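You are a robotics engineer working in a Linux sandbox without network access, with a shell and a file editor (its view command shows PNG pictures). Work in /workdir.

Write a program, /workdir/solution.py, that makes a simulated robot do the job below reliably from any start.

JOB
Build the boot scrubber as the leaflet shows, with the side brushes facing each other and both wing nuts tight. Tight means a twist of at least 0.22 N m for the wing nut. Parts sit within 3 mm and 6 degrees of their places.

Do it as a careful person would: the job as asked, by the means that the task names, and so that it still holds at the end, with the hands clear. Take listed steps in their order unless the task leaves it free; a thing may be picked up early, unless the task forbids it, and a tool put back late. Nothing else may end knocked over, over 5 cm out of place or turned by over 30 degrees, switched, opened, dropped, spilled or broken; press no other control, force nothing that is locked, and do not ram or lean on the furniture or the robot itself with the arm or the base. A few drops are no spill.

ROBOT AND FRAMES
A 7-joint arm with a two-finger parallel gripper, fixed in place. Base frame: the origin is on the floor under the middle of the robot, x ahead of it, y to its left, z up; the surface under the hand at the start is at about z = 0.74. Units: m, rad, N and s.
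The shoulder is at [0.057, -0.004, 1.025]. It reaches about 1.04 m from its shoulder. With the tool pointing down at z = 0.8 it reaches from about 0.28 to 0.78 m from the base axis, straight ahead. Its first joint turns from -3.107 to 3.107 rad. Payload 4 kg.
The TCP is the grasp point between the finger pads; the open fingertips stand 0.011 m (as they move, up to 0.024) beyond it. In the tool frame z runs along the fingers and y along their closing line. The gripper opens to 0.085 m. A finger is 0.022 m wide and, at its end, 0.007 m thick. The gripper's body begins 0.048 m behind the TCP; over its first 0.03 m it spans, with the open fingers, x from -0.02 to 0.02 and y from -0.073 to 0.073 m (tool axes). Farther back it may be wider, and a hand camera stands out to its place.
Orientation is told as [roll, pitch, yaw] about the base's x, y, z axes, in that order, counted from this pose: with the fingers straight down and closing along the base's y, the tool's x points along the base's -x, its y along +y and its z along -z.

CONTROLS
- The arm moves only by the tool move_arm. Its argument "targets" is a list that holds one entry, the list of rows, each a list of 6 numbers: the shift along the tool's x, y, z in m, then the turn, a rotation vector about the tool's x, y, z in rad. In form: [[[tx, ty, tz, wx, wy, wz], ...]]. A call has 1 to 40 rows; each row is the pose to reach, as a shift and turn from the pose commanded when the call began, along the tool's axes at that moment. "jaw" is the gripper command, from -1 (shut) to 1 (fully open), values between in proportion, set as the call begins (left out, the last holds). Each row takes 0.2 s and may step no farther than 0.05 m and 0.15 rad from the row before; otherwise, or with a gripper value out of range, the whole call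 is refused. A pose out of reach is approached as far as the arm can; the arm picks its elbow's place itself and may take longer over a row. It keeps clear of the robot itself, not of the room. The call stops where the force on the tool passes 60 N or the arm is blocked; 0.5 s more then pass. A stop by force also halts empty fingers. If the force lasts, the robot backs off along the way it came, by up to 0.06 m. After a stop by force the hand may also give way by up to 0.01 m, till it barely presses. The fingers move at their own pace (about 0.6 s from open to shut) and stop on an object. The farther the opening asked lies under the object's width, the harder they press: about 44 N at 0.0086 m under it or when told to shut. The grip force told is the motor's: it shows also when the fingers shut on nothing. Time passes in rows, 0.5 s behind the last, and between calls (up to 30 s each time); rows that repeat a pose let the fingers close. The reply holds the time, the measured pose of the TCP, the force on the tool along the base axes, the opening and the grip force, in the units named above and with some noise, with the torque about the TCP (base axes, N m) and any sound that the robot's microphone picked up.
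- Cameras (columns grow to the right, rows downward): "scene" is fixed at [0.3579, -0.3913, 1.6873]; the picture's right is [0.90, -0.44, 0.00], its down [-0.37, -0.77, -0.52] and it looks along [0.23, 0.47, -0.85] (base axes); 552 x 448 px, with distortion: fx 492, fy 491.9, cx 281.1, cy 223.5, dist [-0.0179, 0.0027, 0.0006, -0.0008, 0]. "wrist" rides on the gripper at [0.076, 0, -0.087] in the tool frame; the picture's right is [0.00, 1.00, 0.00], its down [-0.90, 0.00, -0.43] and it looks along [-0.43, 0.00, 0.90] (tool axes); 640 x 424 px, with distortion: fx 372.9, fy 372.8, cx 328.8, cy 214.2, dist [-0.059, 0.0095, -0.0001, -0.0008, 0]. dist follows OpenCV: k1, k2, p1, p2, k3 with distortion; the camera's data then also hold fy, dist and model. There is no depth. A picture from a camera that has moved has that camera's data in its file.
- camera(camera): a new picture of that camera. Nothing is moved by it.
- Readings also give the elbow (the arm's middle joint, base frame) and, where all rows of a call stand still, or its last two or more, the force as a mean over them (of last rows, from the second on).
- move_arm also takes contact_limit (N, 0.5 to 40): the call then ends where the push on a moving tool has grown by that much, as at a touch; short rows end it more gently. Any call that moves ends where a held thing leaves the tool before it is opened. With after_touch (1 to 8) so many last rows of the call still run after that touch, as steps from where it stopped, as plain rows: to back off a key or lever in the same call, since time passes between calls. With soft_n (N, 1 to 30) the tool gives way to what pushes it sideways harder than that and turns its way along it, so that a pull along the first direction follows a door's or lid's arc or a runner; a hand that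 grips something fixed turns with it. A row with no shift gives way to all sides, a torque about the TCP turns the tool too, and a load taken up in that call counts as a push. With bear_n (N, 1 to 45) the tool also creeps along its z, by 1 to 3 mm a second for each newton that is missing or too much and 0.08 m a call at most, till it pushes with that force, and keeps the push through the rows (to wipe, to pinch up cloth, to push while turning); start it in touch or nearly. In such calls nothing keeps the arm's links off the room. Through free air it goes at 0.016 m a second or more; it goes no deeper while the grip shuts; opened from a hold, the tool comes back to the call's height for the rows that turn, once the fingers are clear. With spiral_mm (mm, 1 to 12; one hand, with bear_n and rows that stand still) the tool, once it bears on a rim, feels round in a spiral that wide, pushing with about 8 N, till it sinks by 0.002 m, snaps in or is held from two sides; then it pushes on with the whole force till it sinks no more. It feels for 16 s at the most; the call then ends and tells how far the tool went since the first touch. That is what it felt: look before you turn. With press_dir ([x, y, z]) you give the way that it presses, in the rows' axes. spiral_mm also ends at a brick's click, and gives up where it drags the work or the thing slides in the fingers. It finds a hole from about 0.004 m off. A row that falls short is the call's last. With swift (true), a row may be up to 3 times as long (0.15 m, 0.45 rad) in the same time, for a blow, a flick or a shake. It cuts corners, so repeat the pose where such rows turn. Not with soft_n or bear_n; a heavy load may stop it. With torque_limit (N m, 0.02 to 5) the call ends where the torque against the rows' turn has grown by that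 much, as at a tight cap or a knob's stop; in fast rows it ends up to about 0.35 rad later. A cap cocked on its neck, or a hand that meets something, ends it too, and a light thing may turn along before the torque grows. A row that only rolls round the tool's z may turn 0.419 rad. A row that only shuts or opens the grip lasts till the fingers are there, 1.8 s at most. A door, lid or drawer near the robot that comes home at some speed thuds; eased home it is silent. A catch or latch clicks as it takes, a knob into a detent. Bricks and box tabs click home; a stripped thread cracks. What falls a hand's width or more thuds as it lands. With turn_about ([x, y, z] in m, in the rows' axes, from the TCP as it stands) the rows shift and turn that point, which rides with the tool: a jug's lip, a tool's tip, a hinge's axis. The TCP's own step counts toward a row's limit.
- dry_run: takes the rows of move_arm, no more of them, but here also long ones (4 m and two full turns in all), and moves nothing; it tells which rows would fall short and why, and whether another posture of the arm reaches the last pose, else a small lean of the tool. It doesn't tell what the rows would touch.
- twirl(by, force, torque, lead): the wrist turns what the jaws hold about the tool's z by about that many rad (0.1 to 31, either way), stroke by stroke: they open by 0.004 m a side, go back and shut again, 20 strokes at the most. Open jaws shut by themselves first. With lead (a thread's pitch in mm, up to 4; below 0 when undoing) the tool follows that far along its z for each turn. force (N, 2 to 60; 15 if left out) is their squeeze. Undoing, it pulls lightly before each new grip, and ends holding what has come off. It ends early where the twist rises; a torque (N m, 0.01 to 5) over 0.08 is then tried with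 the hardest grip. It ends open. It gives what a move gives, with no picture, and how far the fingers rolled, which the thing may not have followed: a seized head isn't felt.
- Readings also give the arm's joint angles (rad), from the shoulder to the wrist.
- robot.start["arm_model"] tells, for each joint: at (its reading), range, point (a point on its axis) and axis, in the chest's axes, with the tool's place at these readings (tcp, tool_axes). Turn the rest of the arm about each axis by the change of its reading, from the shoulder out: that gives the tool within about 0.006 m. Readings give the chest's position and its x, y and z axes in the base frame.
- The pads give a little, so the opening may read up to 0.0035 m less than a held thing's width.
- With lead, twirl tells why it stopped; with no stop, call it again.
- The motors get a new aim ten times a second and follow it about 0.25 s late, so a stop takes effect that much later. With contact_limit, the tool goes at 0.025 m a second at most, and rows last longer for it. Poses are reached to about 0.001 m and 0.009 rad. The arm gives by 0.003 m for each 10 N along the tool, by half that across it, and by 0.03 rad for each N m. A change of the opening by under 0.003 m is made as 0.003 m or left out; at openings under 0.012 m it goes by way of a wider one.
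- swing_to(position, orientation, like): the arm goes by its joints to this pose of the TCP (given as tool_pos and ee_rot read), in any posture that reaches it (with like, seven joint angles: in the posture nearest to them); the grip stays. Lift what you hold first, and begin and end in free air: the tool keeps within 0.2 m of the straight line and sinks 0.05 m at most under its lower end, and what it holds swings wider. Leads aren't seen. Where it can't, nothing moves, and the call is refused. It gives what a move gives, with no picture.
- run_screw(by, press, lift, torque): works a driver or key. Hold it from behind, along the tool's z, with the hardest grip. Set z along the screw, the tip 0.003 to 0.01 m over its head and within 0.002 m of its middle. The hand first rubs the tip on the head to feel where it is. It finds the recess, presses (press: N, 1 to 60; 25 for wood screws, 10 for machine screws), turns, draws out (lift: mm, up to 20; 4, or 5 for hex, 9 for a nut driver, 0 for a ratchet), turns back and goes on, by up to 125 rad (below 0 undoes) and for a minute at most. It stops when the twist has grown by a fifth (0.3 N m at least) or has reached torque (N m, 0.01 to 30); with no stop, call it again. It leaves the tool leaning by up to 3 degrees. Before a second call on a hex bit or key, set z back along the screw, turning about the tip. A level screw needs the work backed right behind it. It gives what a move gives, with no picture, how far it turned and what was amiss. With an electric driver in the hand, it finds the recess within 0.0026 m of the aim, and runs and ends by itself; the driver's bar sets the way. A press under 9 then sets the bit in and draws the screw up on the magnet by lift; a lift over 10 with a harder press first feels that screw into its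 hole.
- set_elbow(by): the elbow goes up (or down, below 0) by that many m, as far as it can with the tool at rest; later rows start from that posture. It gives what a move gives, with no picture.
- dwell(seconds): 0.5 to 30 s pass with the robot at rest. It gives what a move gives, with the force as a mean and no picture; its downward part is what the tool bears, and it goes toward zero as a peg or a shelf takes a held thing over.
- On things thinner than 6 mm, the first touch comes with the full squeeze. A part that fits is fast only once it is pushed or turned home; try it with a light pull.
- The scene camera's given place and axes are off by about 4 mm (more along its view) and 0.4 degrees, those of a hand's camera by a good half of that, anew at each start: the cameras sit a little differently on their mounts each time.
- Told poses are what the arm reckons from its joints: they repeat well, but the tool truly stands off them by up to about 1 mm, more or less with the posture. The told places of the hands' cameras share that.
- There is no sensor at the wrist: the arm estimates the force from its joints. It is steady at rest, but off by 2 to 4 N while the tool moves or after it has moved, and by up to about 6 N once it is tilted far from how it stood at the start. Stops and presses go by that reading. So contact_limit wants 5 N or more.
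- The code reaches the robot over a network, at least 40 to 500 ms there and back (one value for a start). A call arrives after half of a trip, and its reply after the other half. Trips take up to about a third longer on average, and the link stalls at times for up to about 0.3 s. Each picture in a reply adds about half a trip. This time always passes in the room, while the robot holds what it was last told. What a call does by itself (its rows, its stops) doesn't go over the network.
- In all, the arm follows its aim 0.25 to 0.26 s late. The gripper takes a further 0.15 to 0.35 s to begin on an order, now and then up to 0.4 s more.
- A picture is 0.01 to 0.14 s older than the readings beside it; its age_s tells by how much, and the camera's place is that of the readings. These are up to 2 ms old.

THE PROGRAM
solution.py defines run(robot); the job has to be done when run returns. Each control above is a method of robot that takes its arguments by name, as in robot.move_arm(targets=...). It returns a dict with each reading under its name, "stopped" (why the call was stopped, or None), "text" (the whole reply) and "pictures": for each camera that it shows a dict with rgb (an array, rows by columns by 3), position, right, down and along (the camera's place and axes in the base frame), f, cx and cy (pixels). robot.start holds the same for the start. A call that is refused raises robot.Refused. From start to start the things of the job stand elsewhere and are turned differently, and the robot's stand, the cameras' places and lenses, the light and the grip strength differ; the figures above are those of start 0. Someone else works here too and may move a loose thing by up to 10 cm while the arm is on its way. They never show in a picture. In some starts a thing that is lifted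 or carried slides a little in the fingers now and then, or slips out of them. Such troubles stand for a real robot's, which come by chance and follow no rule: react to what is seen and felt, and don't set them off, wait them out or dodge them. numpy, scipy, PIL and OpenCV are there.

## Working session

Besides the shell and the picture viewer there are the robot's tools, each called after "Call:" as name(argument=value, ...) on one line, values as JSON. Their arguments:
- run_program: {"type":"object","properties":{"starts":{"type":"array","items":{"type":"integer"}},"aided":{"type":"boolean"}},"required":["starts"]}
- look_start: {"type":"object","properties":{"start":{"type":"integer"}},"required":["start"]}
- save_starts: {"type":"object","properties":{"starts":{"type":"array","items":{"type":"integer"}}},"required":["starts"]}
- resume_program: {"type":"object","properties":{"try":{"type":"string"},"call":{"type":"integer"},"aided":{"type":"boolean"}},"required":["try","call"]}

Start 0 reads:
clock: 0.0
tool_pos: [0.3671, -0.277, 1.0775]
ee_rot: [0.0, 0.0, 0.0]
wrist_force: [0.0, 0.0, 0.0]
moment: [0.0, 0.0, 0.0]
grip_width: 0.0852
grip_force: 0.1
joint angles: [-0.611, 0.244, 0.166, 1.477, -0.04, 1.424, -2.363]
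elbow: [0.141, -0.0631, 1.4331]
chest position: [-0.0001, 0.0, 1.0248]
chest axes: [[1.0, 0.0004, 0.0], [-0.0004, 1.0, 0.0], [0.0, 0.0, 1.0]]
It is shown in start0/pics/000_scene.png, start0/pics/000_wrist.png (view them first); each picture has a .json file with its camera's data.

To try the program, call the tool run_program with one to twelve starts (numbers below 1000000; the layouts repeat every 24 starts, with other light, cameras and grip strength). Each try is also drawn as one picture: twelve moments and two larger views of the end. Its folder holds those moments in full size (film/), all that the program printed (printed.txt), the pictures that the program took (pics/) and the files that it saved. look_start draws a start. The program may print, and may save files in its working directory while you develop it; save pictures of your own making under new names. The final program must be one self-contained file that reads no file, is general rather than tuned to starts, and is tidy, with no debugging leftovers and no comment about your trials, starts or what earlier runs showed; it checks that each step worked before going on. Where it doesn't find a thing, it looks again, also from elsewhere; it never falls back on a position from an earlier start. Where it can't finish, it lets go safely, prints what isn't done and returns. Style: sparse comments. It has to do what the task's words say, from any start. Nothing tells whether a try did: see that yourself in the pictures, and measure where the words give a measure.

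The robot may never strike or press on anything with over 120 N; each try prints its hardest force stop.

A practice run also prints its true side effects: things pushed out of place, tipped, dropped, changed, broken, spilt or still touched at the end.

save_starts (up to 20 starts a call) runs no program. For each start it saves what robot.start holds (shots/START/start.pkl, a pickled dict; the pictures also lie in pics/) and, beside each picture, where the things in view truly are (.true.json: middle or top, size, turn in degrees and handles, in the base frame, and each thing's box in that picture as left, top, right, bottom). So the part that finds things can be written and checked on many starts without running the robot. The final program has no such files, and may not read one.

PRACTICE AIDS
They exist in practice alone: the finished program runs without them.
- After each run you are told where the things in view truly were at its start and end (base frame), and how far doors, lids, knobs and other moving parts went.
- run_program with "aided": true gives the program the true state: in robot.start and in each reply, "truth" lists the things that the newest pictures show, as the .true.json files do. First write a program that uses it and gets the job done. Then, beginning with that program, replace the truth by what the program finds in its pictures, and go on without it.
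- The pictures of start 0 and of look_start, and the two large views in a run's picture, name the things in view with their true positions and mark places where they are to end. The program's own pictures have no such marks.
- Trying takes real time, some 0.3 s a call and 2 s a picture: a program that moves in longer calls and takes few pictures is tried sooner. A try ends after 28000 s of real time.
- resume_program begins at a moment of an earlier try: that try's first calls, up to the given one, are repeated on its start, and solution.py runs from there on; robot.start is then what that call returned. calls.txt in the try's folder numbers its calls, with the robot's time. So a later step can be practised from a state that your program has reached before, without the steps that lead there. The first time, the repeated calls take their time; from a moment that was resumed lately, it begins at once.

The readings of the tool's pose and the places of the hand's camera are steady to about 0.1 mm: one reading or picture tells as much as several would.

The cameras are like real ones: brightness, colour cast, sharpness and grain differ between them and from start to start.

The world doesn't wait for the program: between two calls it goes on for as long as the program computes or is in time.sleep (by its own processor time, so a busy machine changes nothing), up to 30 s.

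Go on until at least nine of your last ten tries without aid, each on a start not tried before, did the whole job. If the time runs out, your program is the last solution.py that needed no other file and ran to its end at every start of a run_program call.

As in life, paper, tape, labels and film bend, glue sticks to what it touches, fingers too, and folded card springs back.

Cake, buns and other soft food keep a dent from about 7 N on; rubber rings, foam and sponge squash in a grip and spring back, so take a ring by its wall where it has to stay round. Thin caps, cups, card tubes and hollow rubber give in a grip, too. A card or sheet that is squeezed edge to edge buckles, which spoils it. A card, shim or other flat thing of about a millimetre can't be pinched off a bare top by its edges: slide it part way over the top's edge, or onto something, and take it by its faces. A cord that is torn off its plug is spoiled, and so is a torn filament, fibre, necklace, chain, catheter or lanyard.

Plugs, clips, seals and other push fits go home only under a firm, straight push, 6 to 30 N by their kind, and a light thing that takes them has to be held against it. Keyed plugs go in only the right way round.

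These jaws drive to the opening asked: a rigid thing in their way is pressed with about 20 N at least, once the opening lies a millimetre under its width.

```bash
cd /workdir; ls -laR . | head -50; cat start0/pics/*.json; nproc; free -g; python3 -V; pip list 2>/dev/null | head -80
```

```text
.:
total 16
drwxr-xr-x  4 agent agent 4096 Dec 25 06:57 .
drwxr-xr-x 22 root  root  4096 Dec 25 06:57 ..
drwxr-xr-x  2 agent agent 4096 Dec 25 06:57 pics
drwxr-xr-x  3 agent agent 4096 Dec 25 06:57 start0

./pics:
total 8
drwxr-xr-x 2 agent agent 4096 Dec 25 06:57 .
drwxr-xr-x 4 agent agent 4096 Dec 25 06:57 ..

./start0:
total 12
drwxr-xr-x 3 agent agent 4096 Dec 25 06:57 .
drwxr-xr-x 4 agent agent 4096 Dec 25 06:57 ..
drwxr-xr-x 2 agent agent 4096 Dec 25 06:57 pics

./start0/pics:
total 704
drwxr-xr-x 2 agent agent   4096 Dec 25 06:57 .
drwxr-xr-x 3 agent agent   4096 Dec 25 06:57 ..
-rw-r--r-- 1 agent agent    276 Jan  1  1970 000_scene.json
-rw-r--r-- 1 agent agent 373622 Jan  1  1970 000_scene.png
-rw-r--r-- 1 agent agent    275 Jan  1  1970 000_wrist.json
-rw-r--r-- 1 agent agent 326645 Jan  1  1970 000_wrist.png
{"position": [0.3579, -0.3913, 1.6873], "right": [0.8985, -0.4389, 0.0], "down": [-0.3736, -0.765, -0.5246], "along": [0.2303, 0.4714, -0.8513], "f": 492.0, "cx": 281.1, "cy": 223.5, "fy": 491.9, "dist": [-0.0179, 0.0027, 0.0006, -0.0008, 0], "model": "radial", "age_s": 0.11}{"position": [0.291, -0.2773, 1.1645], "right": [-0.0019, 1.0, -0.0004], "down": [0.9018, 0.0019, 0.4321], "along": [0.4321, 0.0005, -0.9018], "f": 372.9, "cx": 328.8, "cy": 214.2, "fy": 372.8, "dist": [-0.059, 0.0095, -0.0001, -0.0008, 0], "model": "radial", "age_s": 0.051}2
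               total        used        free      shared  buff/cache   available
Mem:               3           0           3           0           0           3
Swap:              0           0           0
Python 3.13.15
```

View /workdir/start0/pics/000_scene.png

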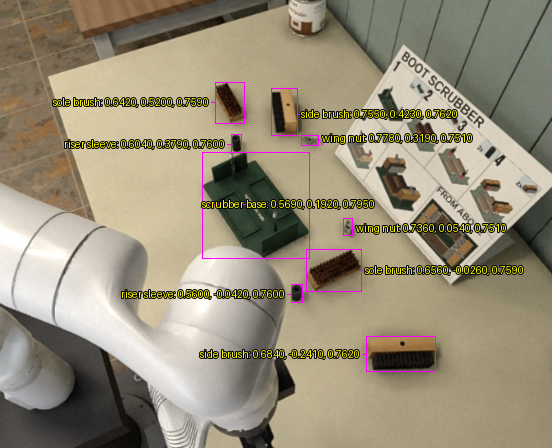

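View /workdir/start0/pics/000_wrist.png

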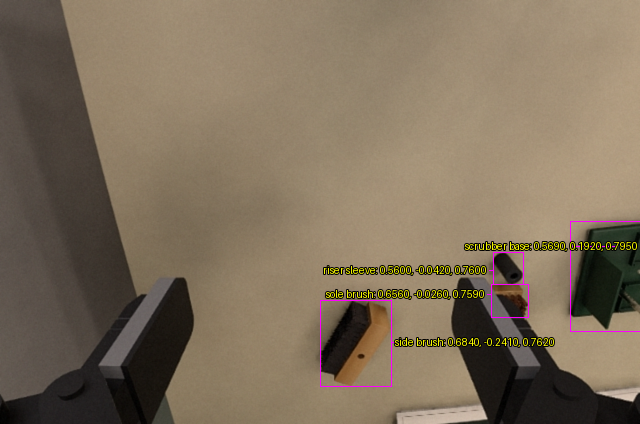

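Call:
save_starts(starts=[0,1,2,3,4,5,6,7,8,9,10,11])

```text
shots/0: start.pkl, pics/000_scene.true.json, pics/000_wrist.true.json
shots/1: start.pkl, pics/000_scene.true.json, pics/000_wrist.true.json
shots/2: start.pkl, pics/000_scene.true.json, pics/000_wrist.true.json
shots/3: start.pkl, pics/000_scene.true.json, pics/000_wrist.true.json
shots/4: start.pkl, pics/000_scene.true.json, pics/000_wrist.true.json
shots/5: start.pkl, pics/000_scene.true.json, pics/000_wrist.true.json
shots/6: start.pkl, pics/000_scene.true.json, pics/000_wrist.true.json
shots/7: start.pkl, pics/000_scene.true.json, pics/000_wrist.true.json
shots/8: start.pkl, pics/000_scene.true.json, pics/000_wrist.true.json
shots/9: start.pkl, pics/000_scene.true.json, pics/000_wrist.true.json
shots/10: start.pkl, pics/000_scene.true.json, pics/000_wrist.true.json
shots/11: start.pkl, pics/000_scene.true.json, pics/000_wrist.true.json
```

Call:
look_start(start=1)

```text
clock: 0.0
tool_pos: [0.2607, 0.2714, 1.1367]
ee_rot: [0.0, 0.0, 0.0]
wrist_force: [0.0, 0.0, 0.0]
moment: [0.0, 0.0, 0.0]
grip_width: 0.085
grip_force: 0.0
joint angles: [0.887, 0.056, -0.047, 1.511, 0.002, 1.574, 2.21]
elbow: [0.0792, 0.015, 1.445]
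chest position: [0.0001, -0.0, 1.025]
chest axes: [[1.0, 0.0004, 0.0], [-0.0004, 1.0, 0.0], [0.0, 0.0, 1.0]]
pictures: runs/002_start1/pics/000_scene.png, runs/002_start1/pics/000_wrist.png
```

```bash
cd /workdir; ls -R shots/0; cat shots/0/pics/000_scene.true.json; echo; python3 -c "
import pickle
d=pickle.load(open('shots/0/start.pkl','rb'))
for k,v in d.items():
    if k=='pictures':
        for c,p in v.items(): print(c,{a:(b if a!='rgb' else b.shape) for a,b in p.items()})
    else: print(k,repr(v))
"; python3 -c "
import numpy, scipy, cv2, PIL; print(numpy.__version__, scipy.__version__, cv2.__version__, PIL.__version__)
import importlib
for m in ['matplotlib','torch','sklearn','skimage','numba','mujoco']:
    try: importlib.import_module(m); print(m,'ok')
    except Exception as e: print(m,'no')
"; which gcc g++ cc
```

```text
shots/0:
pics
start.pkl

shots/0/pics:
000_scene.json
000_scene.png
000_scene.true.json
000_wrist.json
000_wrist.png
000_wrist.true.json
{"time_s": 0.0, "things": [{"name": "scrubber base", "centre": [0.569, 0.192, 0.795], "size": [0.24, 0.145, 0.111], "yaw": 96.0, "tilt": 0, "foot_top_z": [0.74, 0.851], "box": [202, 152, 309, 258]}, {"name": "sole brush", "centre": [0.642, 0.52, 0.759], "size": [0.11, 0.04, 0.038], "yaw": 89.0, "tilt": 0, "foot_top_z": [0.74, 0.778], "box": [215, 82, 244, 123]}, {"name": "riser sleeve", "centre": [0.604, 0.379, 0.76], "size": [0.022, 0.021, 0.04], "yaw": 13.0, "tilt": 0, "foot_top_z": [0.74, 0.78], "box": [231, 134, 241, 152]}, {"name": "side brush", "centre": [0.755, 0.423, 0.762], "size": [0.052, 0.12, 0.045], "yaw": -19.0, "tilt": 0, "foot_top_z": [0.74, 0.785], "box": [271, 88, 297, 135]}, {"name": "sole brush", "centre": [0.656, -0.026, 0.759], "size": [0.11, 0.04, 0.038], "yaw": 1.0, "tilt": 0, "foot_top_z":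 [0.74, 0.778], "box": [306, 249, 361, 291]}, {"name": "riser sleeve", "centre": [0.56, -0.042, 0.76], "size": [0.022, 0.021, 0.04], "yaw": 61.0, "tilt": 0, "foot_top_z": [0.74, 0.78], "box": [291, 284, 302, 302]}, {"name": "side brush", "centre": [0.684, -0.241, 0.762], "size": [0.052, 0.12, 0.045], "yaw": 66.0, "tilt": 0, "foot_top_z": [0.74, 0.785], "box": [366, 336, 435, 371]}, {"name": "wing nut", "centre": [0.778, 0.319, 0.751], "size": [0.043, 0.019, 0.022], "yaw": -34.0, "tilt": 0, "foot_top_z": [0.74, 0.762], "box": [301, 135, 318, 145]}, {"name": "wing nut", "centre": [0.736, 0.054, 0.751], "size": [0.043, 0.019, 0.022], "yaw": -115.0, "tilt": 0, "foot_top_z": [0.74, 0.762], "box": [343, 218, 352, 235]}]}
stopped None
text 'clock: 0.0\ntool_pos: [0.3671, -0.277, 1.0775]\nee_rot: [0.0, 0.0, 0.0]\nwrist_force: [0.0, 0.0, 0.0]\nmoment: [0.0, 0.0, 0.0]\ngrip_width: 0.0852\ngrip_force: 0.1\njoint angles: [-0.611, 0.244, 0.166, 1.477, -0.04, 1.424, -2.363]\nelbow: [0.141, -0.0631, 1.4331]\nchest position: [-0.0001, 0.0, 1.0248]\nchest axes: [[1.0, 0.0004, 0.0], [-0.0004, 1.0, 0.0], [0.0, 0.0, 1.0]]'
clock 0.0
tool_pos [0.3671, -0.277, 1.0775]
ee_rot [0.0, 0.0, 0.0]
wrist_force [0.0, 0.0, 0.0]
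moment [0.0, 0.0, 0.0]
grip_width 0.0852
grip_force 0.1
joint angles [-0.611, 0.244, 0.166, 1.477, -0.04, 1.424, -2.363]
elbow [0.141, -0.0631, 1.4331]
chest position [-0.0001, 0.0, 1.0248]
chest axes [[1.0, 0.0004, 0.0], [-0.0004, 1.0, 0.0], [0.0, 0.0, 1.0]]
scene {'position': array([ 0.3579, -0.3913,  1.6873]), 'right': array([ 0.8985, -0.4389,  0.    ]), 'down': array([-0.3736, -0.765 , -0.5246]), 'along': array([ 0.2303,  0.4714, -0.8513]), 'f': 492.0, 'cx': 281.1, 'cy': 223.5, 'fy': 491.9, 'dist': array([-0.0179,  0.0027,  0.0006, -0.0008,  0.    ]), 'model': 'radial', 'age_s': 0.11, 'rgb': (448, 552, 3)}
wrist {'position': array([ 0.291 , -0.2773,  1.1645]), 'right': array([-1.9e-03,  1.0e+00, -4.0e-04]), 'down': array([0.9018, 0.0019, 0.4321]), 'along': array([ 4.321e-01,  5.000e-04, -9.018e-01]), 'f': 372.9, 'cx': 328.8, 'cy': 214.2, 'fy': 372.8, 'dist': array([-0.059 ,  0.0095, -0.0001, -0.0008,  0.    ]), 'model': 'radial', 'age_s': 0.051, 'rgb': (424, 640, 3)}
arm_model {'at': [-0.61104, 0.244, 0.16633, 1.47602, -0.04049, 1.42489, -2.363], 'range': [[-3.05433, 3.05433], [-2.19911, 2.19911], [-3.05433, 3.05433], [0.03491, 2.53073], [-3.05433, 3.05433], [-2.04204, 2.04204], [-3.05433, 3.05433]], 'point': [[0.06, 0.0, -0.1284], [0.0569, -0.0044, 0.0], [0.0949, -0.0388, 0.2041], [0.141, -0.0634, 0.408], [0.2922, -0.2036, 0.3775], [0.367, -0.2771, 0.3621], [0.3671, -0.277, 0.1947]], 'axis': [[0.0, 0.0, 1.0], [0.5738, 0.819, 0.0], [-0.1979, 0.1386, -0.9704], [0.6974, 0.7156, -0.04], [-0.7045, 0.6947, 0.1453], [0.7022, 0.712, 0.0], [-0.0001, 0.0001, 1.0]], 'slides': [False, False, False, False, False, False, False], 'tcp': [0.3671, -0.277, 0.0526], 'tool_axes': [[-1.0, -0.0002, -0.0001], [-0.0002, 1.0, -0.0001], [0.0001, -0.0001, -1.0]]}
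2.3.5 1.16.1 4.12.0 12.3.0
matplotlib no
torch no
sklearn no
skimage no
numba no
mujoco okwhich: no gcc in (/usr/local/sbin:/usr/local/bin:/usr/sbin:/usr/bin:/sbin:/bin)
which: no g++ in (/usr/local/sbin:/usr/local/bin:/usr/sbin:/usr/bin:/sbin:/bin)
which: no cc in (/usr/local/sbin:/usr/local/bin:/usr/sbin:/usr/bin:/sbin:/bin)
```

View /workdir/runs/002_start1/pics/000_scene.png

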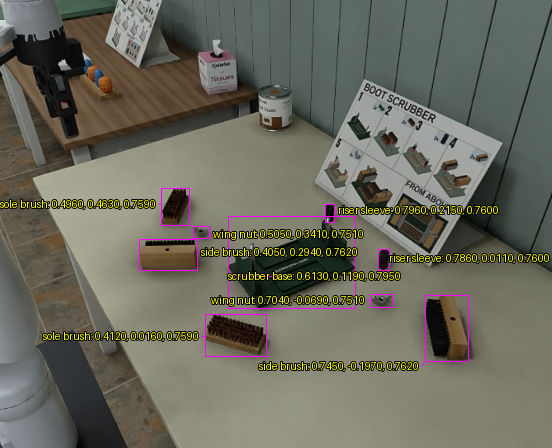

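Call:
save_starts(starts=[12,13,14,15,16,17,18,19,20,21,22,23])

```text
shots/12: start.pkl, pics/000_scene.true.json, pics/000_wrist.true.json
shots/13: start.pkl, pics/000_scene.true.json, pics/000_wrist.true.json
shots/14: start.pkl, pics/000_scene.true.json, pics/000_wrist.true.json
shots/15: start.pkl, pics/000_scene.true.json, pics/000_wrist.true.json
shots/16: start.pkl, pics/000_scene.true.json, pics/000_wrist.true.json
shots/17: start.pkl, pics/000_scene.true.json, pics/000_wrist.true.json
shots/18: start.pkl, pics/000_scene.true.json, pics/000_wrist.true.json
shots/19: start.pkl, pics/000_scene.true.json, pics/000_wrist.true.json
shots/20: start.pkl, pics/000_scene.true.json, pics/000_wrist.true.json
shots/21: start.pkl, pics/000_scene.true.json, pics/000_wrist.true.json
shots/22: start.pkl, pics/000_scene.true.json, pics/000_wrist.true.json
shots/23: start.pkl, pics/000_scene.true.json, pics/000_wrist.true.json
```

```bash
cd /workdir; mkdir -p dev v; cat > dev/sheet.py <<'E'
import pickle, numpy as np, cv2, json
for k in range(4):
    ims=[]
    for s in range(k*6,k*6+6):
        d=pickle.load(open(f'shots/{s}/start.pkl','rb'))
        im=d['pictures']['scene']['rgb'][:,:,::-1].copy()
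        im=cv2.resize(im,(552,448))
        cv2.putText(im,str(s),(5,25),0,0.9,(0,255,255),2)
        ims.append(im)
    cv2.imwrite(f'v/sheet{k}.png',np.vstack([np.hstack(ims[:3]),np.hstack(ims[3:])]))
for s in range(24):
    d=pickle.load(open(f'shots/{s}/start.pkl','rb'))
    t=json.load(open(f'shots/{s}/pics/000_scene.true.json'))['things']
    p=d['pictures']['scene']
    print(s,d['tool_pos'],p['position'],p['rgb'].shape,p['f'],d['pictures']['wrist']['rgb'].shape,d['pictures']['wrist']['f'],d['arm_model']['point'][1])
    print('   ',' | '.join(f"{x['name'][:6]} {x['centre'][0]:.2f},{x['centre'][1]:.2f},{x['yaw']:.0f}" for x in t))
    print('   ',set((x['name'],tuple(x['size']),x['tilt'],tuple(x['foot_top_z'])) for x in t))
E
python3 dev/sheet.py
```

```text
0 [0.3671, -0.277, 1.0775] [ 0.3579 -0.3913  1.6873] (448, 552, 3) 492.0 (424, 640, 3) 372.9 [0.0569, -0.0044, 0.0]
    scrubb 0.57,0.19,96 | sole b 0.64,0.52,89 | riser  0.60,0.38,13 | side b 0.76,0.42,-19 | sole b 0.66,-0.03,1 | riser  0.56,-0.04,61 | side b 0.68,-0.24,66 | wing n 0.78,0.32,-34 | wing n 0.74,0.05,-115
    {('wing nut', (0.043, 0.019, 0.022), 0, (0.74, 0.762)), ('sole brush', (0.11, 0.04, 0.038), 0, (0.74, 0.778)), ('scrubber base', (0.24, 0.145, 0.111), 0, (0.74, 0.851)), ('riser sleeve', (0.022, 0.021, 0.04), 0, (0.74, 0.78)), ('side brush', (0.052, 0.12, 0.045), 0, (0.74, 0.785))}
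1 [0.2607, 0.2714, 1.1367] [ 0.1265 -0.5581  1.4983] (448, 552, 3) 507.8 (424, 640, 3) 372.9 [0.0642, -0.0034, 0.0]
    scrubb 0.61,0.12,175 | sole b 0.50,0.46,-131 | riser  0.80,0.21,137 | side b 0.41,0.29,-123 | sole b 0.41,0.02,126 | riser  0.79,0.01,63 | side b 0.74,-0.20,-38 | wing n 0.51,0.34,123 | wing n 0.70,-0.07,157
    {('wing nut', (0.043, 0.019, 0.022), 0, (0.74, 0.762)), ('sole brush', (0.11, 0.04, 0.038), 0, (0.74, 0.778)), ('scrubber base', (0.24, 0.145, 0.111), 0, (0.74, 0.851)), ('riser sleeve', (0.022, 0.021, 0.04), 0, (0.74, 0.78)), ('side brush', (0.052, 0.12, 0.045), 0, (0.74, 0.785))}
2 [0.2946, 0.2337, 1.1243] [ 1.1000e-03 -6.2010e-01  1.7684e+00] (448, 552, 3) 595.3 (424, 640, 3) 372.9 [0.0637, -0.0039, 0.0]
    scrubb 0.50,0.12,-169 | sole b 0.74,0.43,41 | riser  0.68,0.16,47 | side b 0.53,0.41,-49 | sole b 0.62,-0.04,-10 | riser  0.74,0.18,65 | side b 0.51,-0.16,-11 | wing n 0.69,0.29,-83 | wing n 0.72,-0.16,44
    {('wing nut', (0.043, 0.019, 0.022), 0, (0.74, 0.762)), ('sole brush', (0.11, 0.04, 0.038), 0, (0.74, 0.778)), ('scrubber base', (0.24, 0.145, 0.111), 0, (0.74, 0.851)), ('riser sleeve', (0.022, 0.021, 0.04), 0, (0.74, 0.78)), ('side brush', (0.052, 0.12, 0.045), 0, (0.74, 0.785))}
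3 [0.3822, 0.1935, 1.1294] [0.0923 0.7299 1.5678] (448, 552, 3) 524.3 (424, 640, 3) 372.9 [0.0601, -0.0054, 0.0]
    scrubb 0.65,0.23,-79 | sole b 0.78,0.49,13 | riser  0.54,0.41,168 | side b 0.67,0.59,105 | sole b 0.65,0.03,-116 | riser  0.50,0.14,117 | side b 0.42,0.13,-31 | wing n 0.47,0.36,154 | wing n 0.31,0.09,-163
    {('wing nut', (0.043, 0.019, 0.022), 0, (0.74, 0.762)), ('sole brush', (0.11, 0.04, 0.038), 0, (0.74, 0.778)), ('scrubber base', (0.24, 0.145, 0.111), 0, (0.74, 0.851)), ('riser sleeve', (0.022, 0.021, 0.04), 0, (0.74, 0.78)), ('side brush', (0.052, 0.12, 0.045), 0, (0.74, 0.785))}
4 [0.4544, 0.2979, 1.0572] [ 0.288  -0.3754  1.6474] (448, 552, 3) 535.7 (424, 640, 3) 372.9 [0.0627, -0.0046, 0.0]
    scrubb 0.72,0.14,-146 | sole b 0.64,0.51,77 | riser  0.55,0.27,14 | side b 0.45,0.26,-12 | sole b 0.59,-0.15,22 | riser  0.90,-0.10,175 | side b 0.52,-0.02,-178 | wing n 0.51,0.17,89 | wing n 0.74,-0.23,-112
    {('wing nut', (0.043, 0.019, 0.022), 0, (0.74, 0.762)), ('sole brush', (0.11, 0.04, 0.038), 0, (0.74, 0.778)), ('scrubber base', (0.24, 0.145, 0.111), 0, (0.74, 0.851)), ('riser sleeve', (0.022, 0.021, 0.04), 0, (0.74, 0.78)), ('side brush', (0.052, 0.12, 0.045), 0, (0.74, 0.785))}
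5 [0.4422, 0.1238, 1.1241] [ 0.3125 -0.4158  1.4736] (448, 552, 3) 515.3 (424, 640, 3) 372.9 [0.0579, -0.0049, 0.0]
    scrubb 0.65,0.06,89 | sole b 0.68,0.37,-40 | riser  0.70,0.24,-112 | side b 0.52,0.59,-159 | sole b 0.78,0.22,101 | riser  0.54,0.39,72 | side b 0.46,0.08,28 | wing n 0.59,0.34,174 | wing n 0.57,-0.11,149
    {('wing nut', (0.043, 0.019, 0.022), 0, (0.74, 0.762)), ('sole brush', (0.11, 0.04, 0.038), 0, (0.74, 0.778)), ('scrubber base', (0.24, 0.145, 0.111), 0, (0.74, 0.851)), ('riser sleeve', (0.022, 0.021, 0.04), 0, (0.74, 0.78)), ('side brush', (0.052, 0.12, 0.045), 0, (0.74, 0.785))}
6 [0.4804, -0.254, 1.0494] [0.2959 0.8087 1.9429] (448, 552, 3) 595.3 (424, 640, 3) 372.9 [0.0586, -0.0052, 0.0]
    scrubb 0.50,0.20,118 | sole b 0.57,0.49,-157 | riser  0.65,0.39,-11 | side b 0.51,0.39,-89 | sole b 0.72,0.04,22 | riser  0.66,0.20,19 | side b 0.48,-0.13,-101 | wing n 0.70,0.40,-154 | wing n 0.76,0.14,121
    {('wing nut', (0.043, 0.019, 0.022), 0, (0.74, 0.762)), ('sole brush', (0.11, 0.04, 0.038), 0, (0.74, 0.778)), ('scrubber base', (0.24, 0.145, 0.111), 0, (0.74, 0.851)), ('riser sleeve', (0.022, 0.021, 0.04), 0, (0.74, 0.78)), ('side brush', (0.052, 0.12, 0.045), 0, (0.74, 0.785))}
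7 [0.4958, -0.046, 1.0819] [0.0492 1.1134 2.2954] (448, 552, 3) 595.3 (424, 640, 3) 372.9 [0.0614, -0.0052, 0.0]
    scrubb 0.44,0.13,-103 | sole b 0.68,0.50,13 | riser  0.59,0.44,177 | side b 0.58,0.61,-149 | sole b 0.67,0.08,153 | riser  0.69,0.18,-4 | side b 0.48,-0.15,8 | wing n 0.36,0.36,-90 | wing n 0.62,0.27,149
    {('wing nut', (0.043, 0.019, 0.022), 0, (0.74, 0.762)), ('sole brush', (0.11, 0.04, 0.038), 0, (0.74, 0.778)), ('scrubber base', (0.24, 0.145, 0.111), 0, (0.74, 0.851)), ('riser sleeve', (0.022, 0.021, 0.04), 0, (0.74, 0.78)), ('side brush', (0.052, 0.12, 0.045), 0, (0.74, 0.785))}
8 [0.5098, -0.0927, 1.0661] [0.2526 0.7117 1.5967] (448, 552, 3) 406.5 (424, 640, 3) 372.9 [0.0608, -0.0053, 0.0]
    scrubb 0.65,0.14,-114 | sole b 0.67,0.41,113 | riser  0.60,0.53,26 | side b 0.50,0.52,97 | sole b 0.61,-0.26,31 | riser  0.50,0.09,-124 | side b 0.65,-0.11,-2 | wing n 0.36,0.34,-159 | wing n 0.48,0.03,-95
    {('wing nut', (0.043, 0.019, 0.022), 0, (0.74, 0.762)), ('sole brush', (0.11, 0.04, 0.038), 0, (0.74, 0.778)), ('scrubber base', (0.24, 0.145, 0.111), 0, (0.74, 0.851)), ('riser sleeve', (0.022, 0.021, 0.04), 0, (0.74, 0.78)), ('side brush', (0.052, 0.12, 0.045), 0, (0.74, 0.785))}
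9 [0.4597, 0.0152, 1.0322] [0.1591 1.1731 1.6787] (448, 552, 3) 595.3 (424, 640, 3) 372.9 [0.0564, -0.004, 0.0]
    scrubb 0.62,0.19,-84 | sole b 0.81,0.49,33 | riser  0.49,0.25,28 | side b 0.60,0.58,65 | sole b 0.65,-0.09,83 | riser  0.55,-0.00,94 | side b 0.44,0.08,-17 | wing n 0.54,0.41,14 | wing n 0.42,0.21,-153
    {('wing nut', (0.043, 0.019, 0.022), 0, (0.74, 0.762)), ('sole brush', (0.11, 0.04, 0.038), 0, (0.74, 0.778)), ('scrubber base', (0.24, 0.145, 0.111), 0, (0.74, 0.851)), ('riser sleeve', (0.022, 0.021, 0.04), 0, (0.74, 0.78)), ('side brush', (0.052, 0.12, 0.045), 0, (0.74, 0.785))}
10 [0.4761, 0.1432, 1.1328] [0.0491 0.702  1.525 ] (448, 552, 3) 474.0 (424, 640, 3) 372.9 [0.0594, -0.0053, 0.0]
    scrubb 0.45,0.07,155 | sole b 0.60,0.37,131 | riser  0.55,0.27,48 | side b 0.53,0.51,-136 | sole b 0.70,-0.21,49 | riser  0.74,0.08,121 | side b 0.53,-0.29,155 | wing n 0.74,0.22,102 | wing n 0.66,0.09,5
    {('wing nut', (0.043, 0.019, 0.022), 0, (0.74, 0.762)), ('sole brush', (0.11, 0.04, 0.038), 0, (0.74, 0.778)), ('scrubber base', (0.24, 0.145, 0.111), 0, (0.74, 0.851)), ('riser sleeve', (0.022, 0.021, 0.04), 0, (0.74, 0.78)), ('side brush', (0.052, 0.12, 0.045), 0, (0.74, 0.785))}
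11 [0.4905, 0.1208, 1.0277] [0.0353 1.4553 1.7963] (448, 552, 3) 595.3 (424, 640, 3) 372.9 [0.058, -0.005, 0.0]
    scrubb 0.65,0.03,-51 | sole b 0.65,0.37,18 | riser  0.60,0.26,6 | side b 0.72,0.49,99 | sole b 0.76,-0.16,-15 | riser  0.51,-0.15,-12 | side b 0.71,-0.35,-132 | wing n 0.47,0.27,-79 | wing n 0.59,-0.16,133
    {('wing nut', (0.043, 0.019, 0.022), 0, (0.74, 0.762)), ('sole brush', (0.11, 0.04, 0.038), 0, (0.74, 0.778)), ('scrubber base', (0.24, 0.145, 0.111), 0, (0.74, 0.851)), ('riser sleeve', (0.022, 0.021, 0.04), 0, (0.74, 0.78)), ('side brush', (0.052, 0.12, 0.045), 0, (0.74, 0.785))}
12 [0.3931, -0.2391, 1.1201] [0.2639 0.6485 1.6258] (448, 552, 3) 509.7 (424, 640, 3) 372.9 [0.0586, -0.0052, 0.0]
    scrubb 0.61,0.10,-90 | sole b 0.79,0.38,-42 | riser  0.40,0.20,-53 | side b 0.57,0.33,54 | sole b 0.72,-0.22,-3 | riser  0.54,-0.07,45 | side b 0.46,-0.30,0 | wing n 0.48,0.03,102 | wing n 0.48,-0.12,148
    {('wing nut', (0.043, 0.019, 0.022), 0, (0.74, 0.762)), ('sole brush', (0.11, 0.04, 0.038), 0, (0.74, 0.778)), ('scrubber base', (0.24, 0.145, 0.111), 0, (0.74, 0.851)), ('riser sleeve', (0.022, 0.021, 0.04), 0, (0.74, 0.78)), ('side brush', (0.052, 0.12, 0.045), 0, (0.74, 0.785))}
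13 [0.4477, 0.0284, 1.0739] [ 0.2364 -0.5174  1.4968] (448, 552, 3) 595.3 (424, 640, 3) 372.9 [0.0642, 0.0033, 0.0]
    scrubb 0.56,-0.17,99 | sole b 0.80,0.47,167 | riser  0.63,0.10,72 | side b 0.57,0.56,-113 | sole b 0.53,0.09,137 | riser  0.73,0.26,-66 | side b 0.75,0.04,123 | wing n 0.52,0.37,-74 | wing n 0.75,-0.12,-56
    {('wing nut', (0.043, 0.019, 0.022), 0, (0.74, 0.762)), ('sole brush', (0.11, 0.04, 0.038), 0, (0.74, 0.778)), ('scrubber base', (0.24, 0.145, 0.111), 0, (0.74, 0.851)), ('riser sleeve', (0.022, 0.021, 0.04), 0, (0.74, 0.78)), ('side brush', (0.052, 0.12, 0.045), 0, (0.74, 0.785))}
14 [0.4454, -0.3115, 1.0388] [0.4284 0.7687 1.4588] (448, 552, 3) 474.1 (424, 640, 3) 372.9 [0.0575, -0.0048, 0.0]
    scrubb 0.56,0.09,19 | sole b 0.88,0.36,-173 | riser  0.73,0.01,-37 | side b 0.53,0.33,152 | sole b 0.78,0.17,-78 | riser  0.64,-0.14,-149 | side b 0.70,-0.30,-166 | wing n 0.71,0.32,1 | wing n 0.73,-0.07,74
    {('wing nut', (0.043, 0.019, 0.022), 0, (0.74, 0.762)), ('sole brush', (0.11, 0.04, 0.038), 0, (0.74, 0.778)), ('scrubber base', (0.24, 0.145, 0.111), 0, (0.74, 0.851)), ('riser sleeve', (0.022, 0.021, 0.04), 0, (0.74, 0.78)), ('side brush', (0.052, 0.12, 0.045), 0, (0.74, 0.785))}
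15 [0.4015, -0.205, 1.1158] [0.1077 0.7425 1.449 ] (448, 552, 3) 495.9 (424, 640, 3) 372.9 [0.059, -0.0053, 0.0]
    scrubb 0.70,0.16,3 | sole b 0.79,0.39,48 | riser  0.63,0.36,49 | side b 0.78,0.53,101 | sole b 0.58,-0.01,9 | riser  0.60,-0.13,-176 | side b 0.66,-0.24,-153 | wing n 0.53,0.12,-24 | wing n 0.71,-0.00,99
    {('wing nut', (0.043, 0.019, 0.022), 0, (0.74, 0.762)), ('sole brush', (0.11, 0.04, 0.038), 0, (0.74, 0.778)), ('scrubber base', (0.24, 0.145, 0.111), 0, (0.74, 0.851)), ('riser sleeve', (0.022, 0.021, 0.04), 0, (0.74, 0.78)), ('side brush', (0.052, 0.12, 0.045), 0, (0.74, 0.785))}
16 [0.4566, -0.0512, 1.1217] [0.3621 0.5849 1.6513] (448, 552, 3) 404.8 (424, 640, 3) 372.9 [0.0611, -0.0053, 0.0]
    scrubb 0.69,0.06,75 | sole b 0.44,0.12,64 | riser  0.61,0.42,107 | side b 0.61,0.28,10 | sole b 0.55,-0.18,-163 | riser  0.65,-0.20,60 | side b 0.67,-0.32,46 | wing n 0.72,0.27,54 | wing n 0.54,-0.10,-92
    {('wing nut', (0.043, 0.019, 0.022), 0, (0.74, 0.762)), ('sole brush', (0.11, 0.04, 0.038), 0, (0.74, 0.778)), ('scrubber base', (0.24, 0.145, 0.111), 0, (0.74, 0.851)), ('riser sleeve', (0.022, 0.021, 0.04), 0, (0.74, 0.78)), ('side brush', (0.052, 0.12, 0.045), 0, (0.74, 0.785))}
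17 [0.4688, 0.2753, 1.0385] [ 0.2043 -0.569   1.5942] (448, 552, 3) 510.4 (424, 640, 3) 372.9 [0.0622, -0.0049, 0.0]
    scrubb 0.54,0.05,-168 | sole b 0.70,0.31,60 | riser  0.52,0.22,-81 | side b 0.43,0.25,155 | sole b 0.54,-0.38,-17 | riser  0.74,0.04,-10 | side b 0.66,-0.13,146 | wing n 0.64,0.50,56 | wing n 0.80,-0.24,-90
    {('wing nut', (0.043, 0.019, 0.022), 0, (0.74, 0.762)), ('sole brush', (0.11, 0.04, 0.038), 0, (0.74, 0.778)), ('scrubber base', (0.24, 0.145, 0.111), 0, (0.74, 0.851)), ('riser sleeve', (0.022, 0.021, 0.04), 0, (0.74, 0.78)), ('side brush', (0.052, 0.12, 0.045), 0, (0.74, 0.785))}
18 [0.3781, -0.3499, 1.0345] [0.0698 0.6974 1.5806] (448, 552, 3) 470.7 (424, 640, 3) 372.9 [0.0569, -0.0044, 0.0]
    scrubb 0.54,0.11,-24 | sole b 0.72,0.36,-126 | riser  0.42,0.30,-71 | side b 0.51,0.54,-118 | sole b 0.62,-0.12,-91 | riser  0.60,0.29,122 | side b 0.51,-0.08,85 | wing n 0.62,0.48,-105 | wing n 0.50,-0.26,-94
    {('wing nut', (0.043, 0.019, 0.022), 0, (0.74, 0.762)), ('sole brush', (0.11, 0.04, 0.038), 0, (0.74, 0.778)), ('scrubber base', (0.24, 0.145, 0.111), 0, (0.74, 0.851)), ('riser sleeve', (0.022, 0.021, 0.04), 0, (0.74, 0.78)), ('side brush', (0.052, 0.12, 0.045), 0, (0.74, 0.785))}
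19 [0.3831, 0.2127, 1.107] [0.2937 0.863  1.3757] (448, 552, 3) 512.5 (424, 640, 3) 372.9 [0.0609, -0.0053, 0.0]
    scrubb 0.53,-0.04,-179 | sole b 0.76,0.33,166 | riser  0.62,0.18,84 | side b 0.57,0.41,88 | sole b 0.74,0.01,-120 | riser  0.74,0.10,178 | side b 0.74,-0.14,-90 | wing n 0.53,0.25,-105 | wing n 0.69,0.15,33
    {('wing nut', (0.043, 0.019, 0.022), 0, (0.74, 0.762)), ('sole brush', (0.11, 0.04, 0.038), 0, (0.74, 0.778)), ('scrubber base', (0.24, 0.145, 0.111), 0, (0.74, 0.851)), ('riser sleeve', (0.022, 0.021, 0.04), 0, (0.74, 0.78)), ('side brush', (0.052, 0.12, 0.045), 0, (0.74, 0.785))}
20 [0.1784, 0.3312, 1.1105] [ 0.2711 -0.1987  1.6934] (448, 552, 3) 517.7 (424, 640, 3) 372.9 [0.0651, -0.0018, 0.0]
    scrubb 0.61,0.32,98 | sole b 0.76,0.68,-167 | riser  0.45,0.52,121 | side b 0.38,0.70,-39 | sole b 0.76,0.05,124 | riser  0.41,0.47,178 | side b 0.43,0.12,-149 | wing n 0.54,0.59,157 | wing n 0.48,0.28,82
    {('wing nut', (0.043, 0.019, 0.022), 0, (0.74, 0.762)), ('sole brush', (0.11, 0.04, 0.038), 0, (0.74, 0.778)), ('scrubber base', (0.24, 0.145, 0.111), 0, (0.74, 0.851)), ('riser sleeve', (0.022, 0.021, 0.04), 0, (0.74, 0.78)), ('side brush', (0.052, 0.12, 0.045), 0, (0.74, 0.785))}
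21 [0.3974, -0.2311, 1.0973] [0.1222 0.7624 1.4193] (448, 552, 3) 461.0 (424, 640, 3) 372.9 [0.0587, -0.0052, 0.0]
    scrubb 0.75,0.10,77 | sole b 0.89,0.43,-27 | riser  0.55,0.06,-74 | side b 0.62,0.42,156 | sole b 0.72,-0.26,131 | riser  0.67,0.28,-106 | side b 0.49,-0.08,163 | wing n 0.70,0.36,90 | wing n 0.77,-0.13,-37
    {('wing nut', (0.043, 0.019, 0.022), 0, (0.74, 0.762)), ('sole brush', (0.11, 0.04, 0.038), 0, (0.74, 0.778)), ('scrubber base', (0.24, 0.145, 0.111), 0, (0.74, 0.851)), ('riser sleeve', (0.022, 0.021, 0.04), 0, (0.74, 0.78)), ('side brush', (0.052, 0.12, 0.045), 0, (0.74, 0.785))}
22 [0.4467, -0.1079, 1.0888] [0.0041 0.9627 1.7241] (448, 552, 3) 595.3 (424, 640, 3) 372.9 [0.0612, -0.0052, 0.0]
    scrubb 0.64,0.11,28 | sole b 0.57,0.34,-44 | riser  0.80,0.30,-5 | side b 0.63,0.54,-12 | sole b 0.76,-0.10,48 | riser  0.62,-0.25,-28 | side b 0.62,-0.10,63 | wing n 0.52,0.46,-32 | wing n 0.51,-0.10,45
    {('wing nut', (0.043, 0.019, 0.022), 0, (0.74, 0.762)), ('sole brush', (0.11, 0.04, 0.038), 0, (0.74, 0.778)), ('scrubber base', (0.24, 0.145, 0.111), 0, (0.74, 0.851)), ('riser sleeve', (0.022, 0.021, 0.04), 0, (0.74, 0.78)), ('side brush', (0.052, 0.12, 0.045), 0, (0.74, 0.785))}
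23 [0.463, 0.0234, 1.0836] [-0.0371  1.515   1.8349] (448, 552, 3) 595.3 (424, 640, 3) 372.9 [0.0562, -0.0038, 0.0]
    scrubb 0.63,0.06,83 | sole b 0.50,0.30,42 | riser  0.62,0.27,110 | side b 0.59,0.50,-168 | sole b 0.61,-0.17,62 | riser  0.82,-0.16,-9 | side b 0.42,0.09,-166 | wing n 0.74,0.26,-89 | wing n 0.46,0.20,-68
    {('wing nut', (0.043, 0.019, 0.022), 0, (0.74, 0.762)), ('sole brush', (0.11, 0.04, 0.038), 0, (0.74, 0.778)), ('scrubber base', (0.24, 0.145, 0.111), 0, (0.74, 0.851)), ('riser sleeve', (0.022, 0.021, 0.04), 0, (0.74, 0.78)), ('side brush', (0.052, 0.12, 0.045), 0, (0.74, 0.785))}
```

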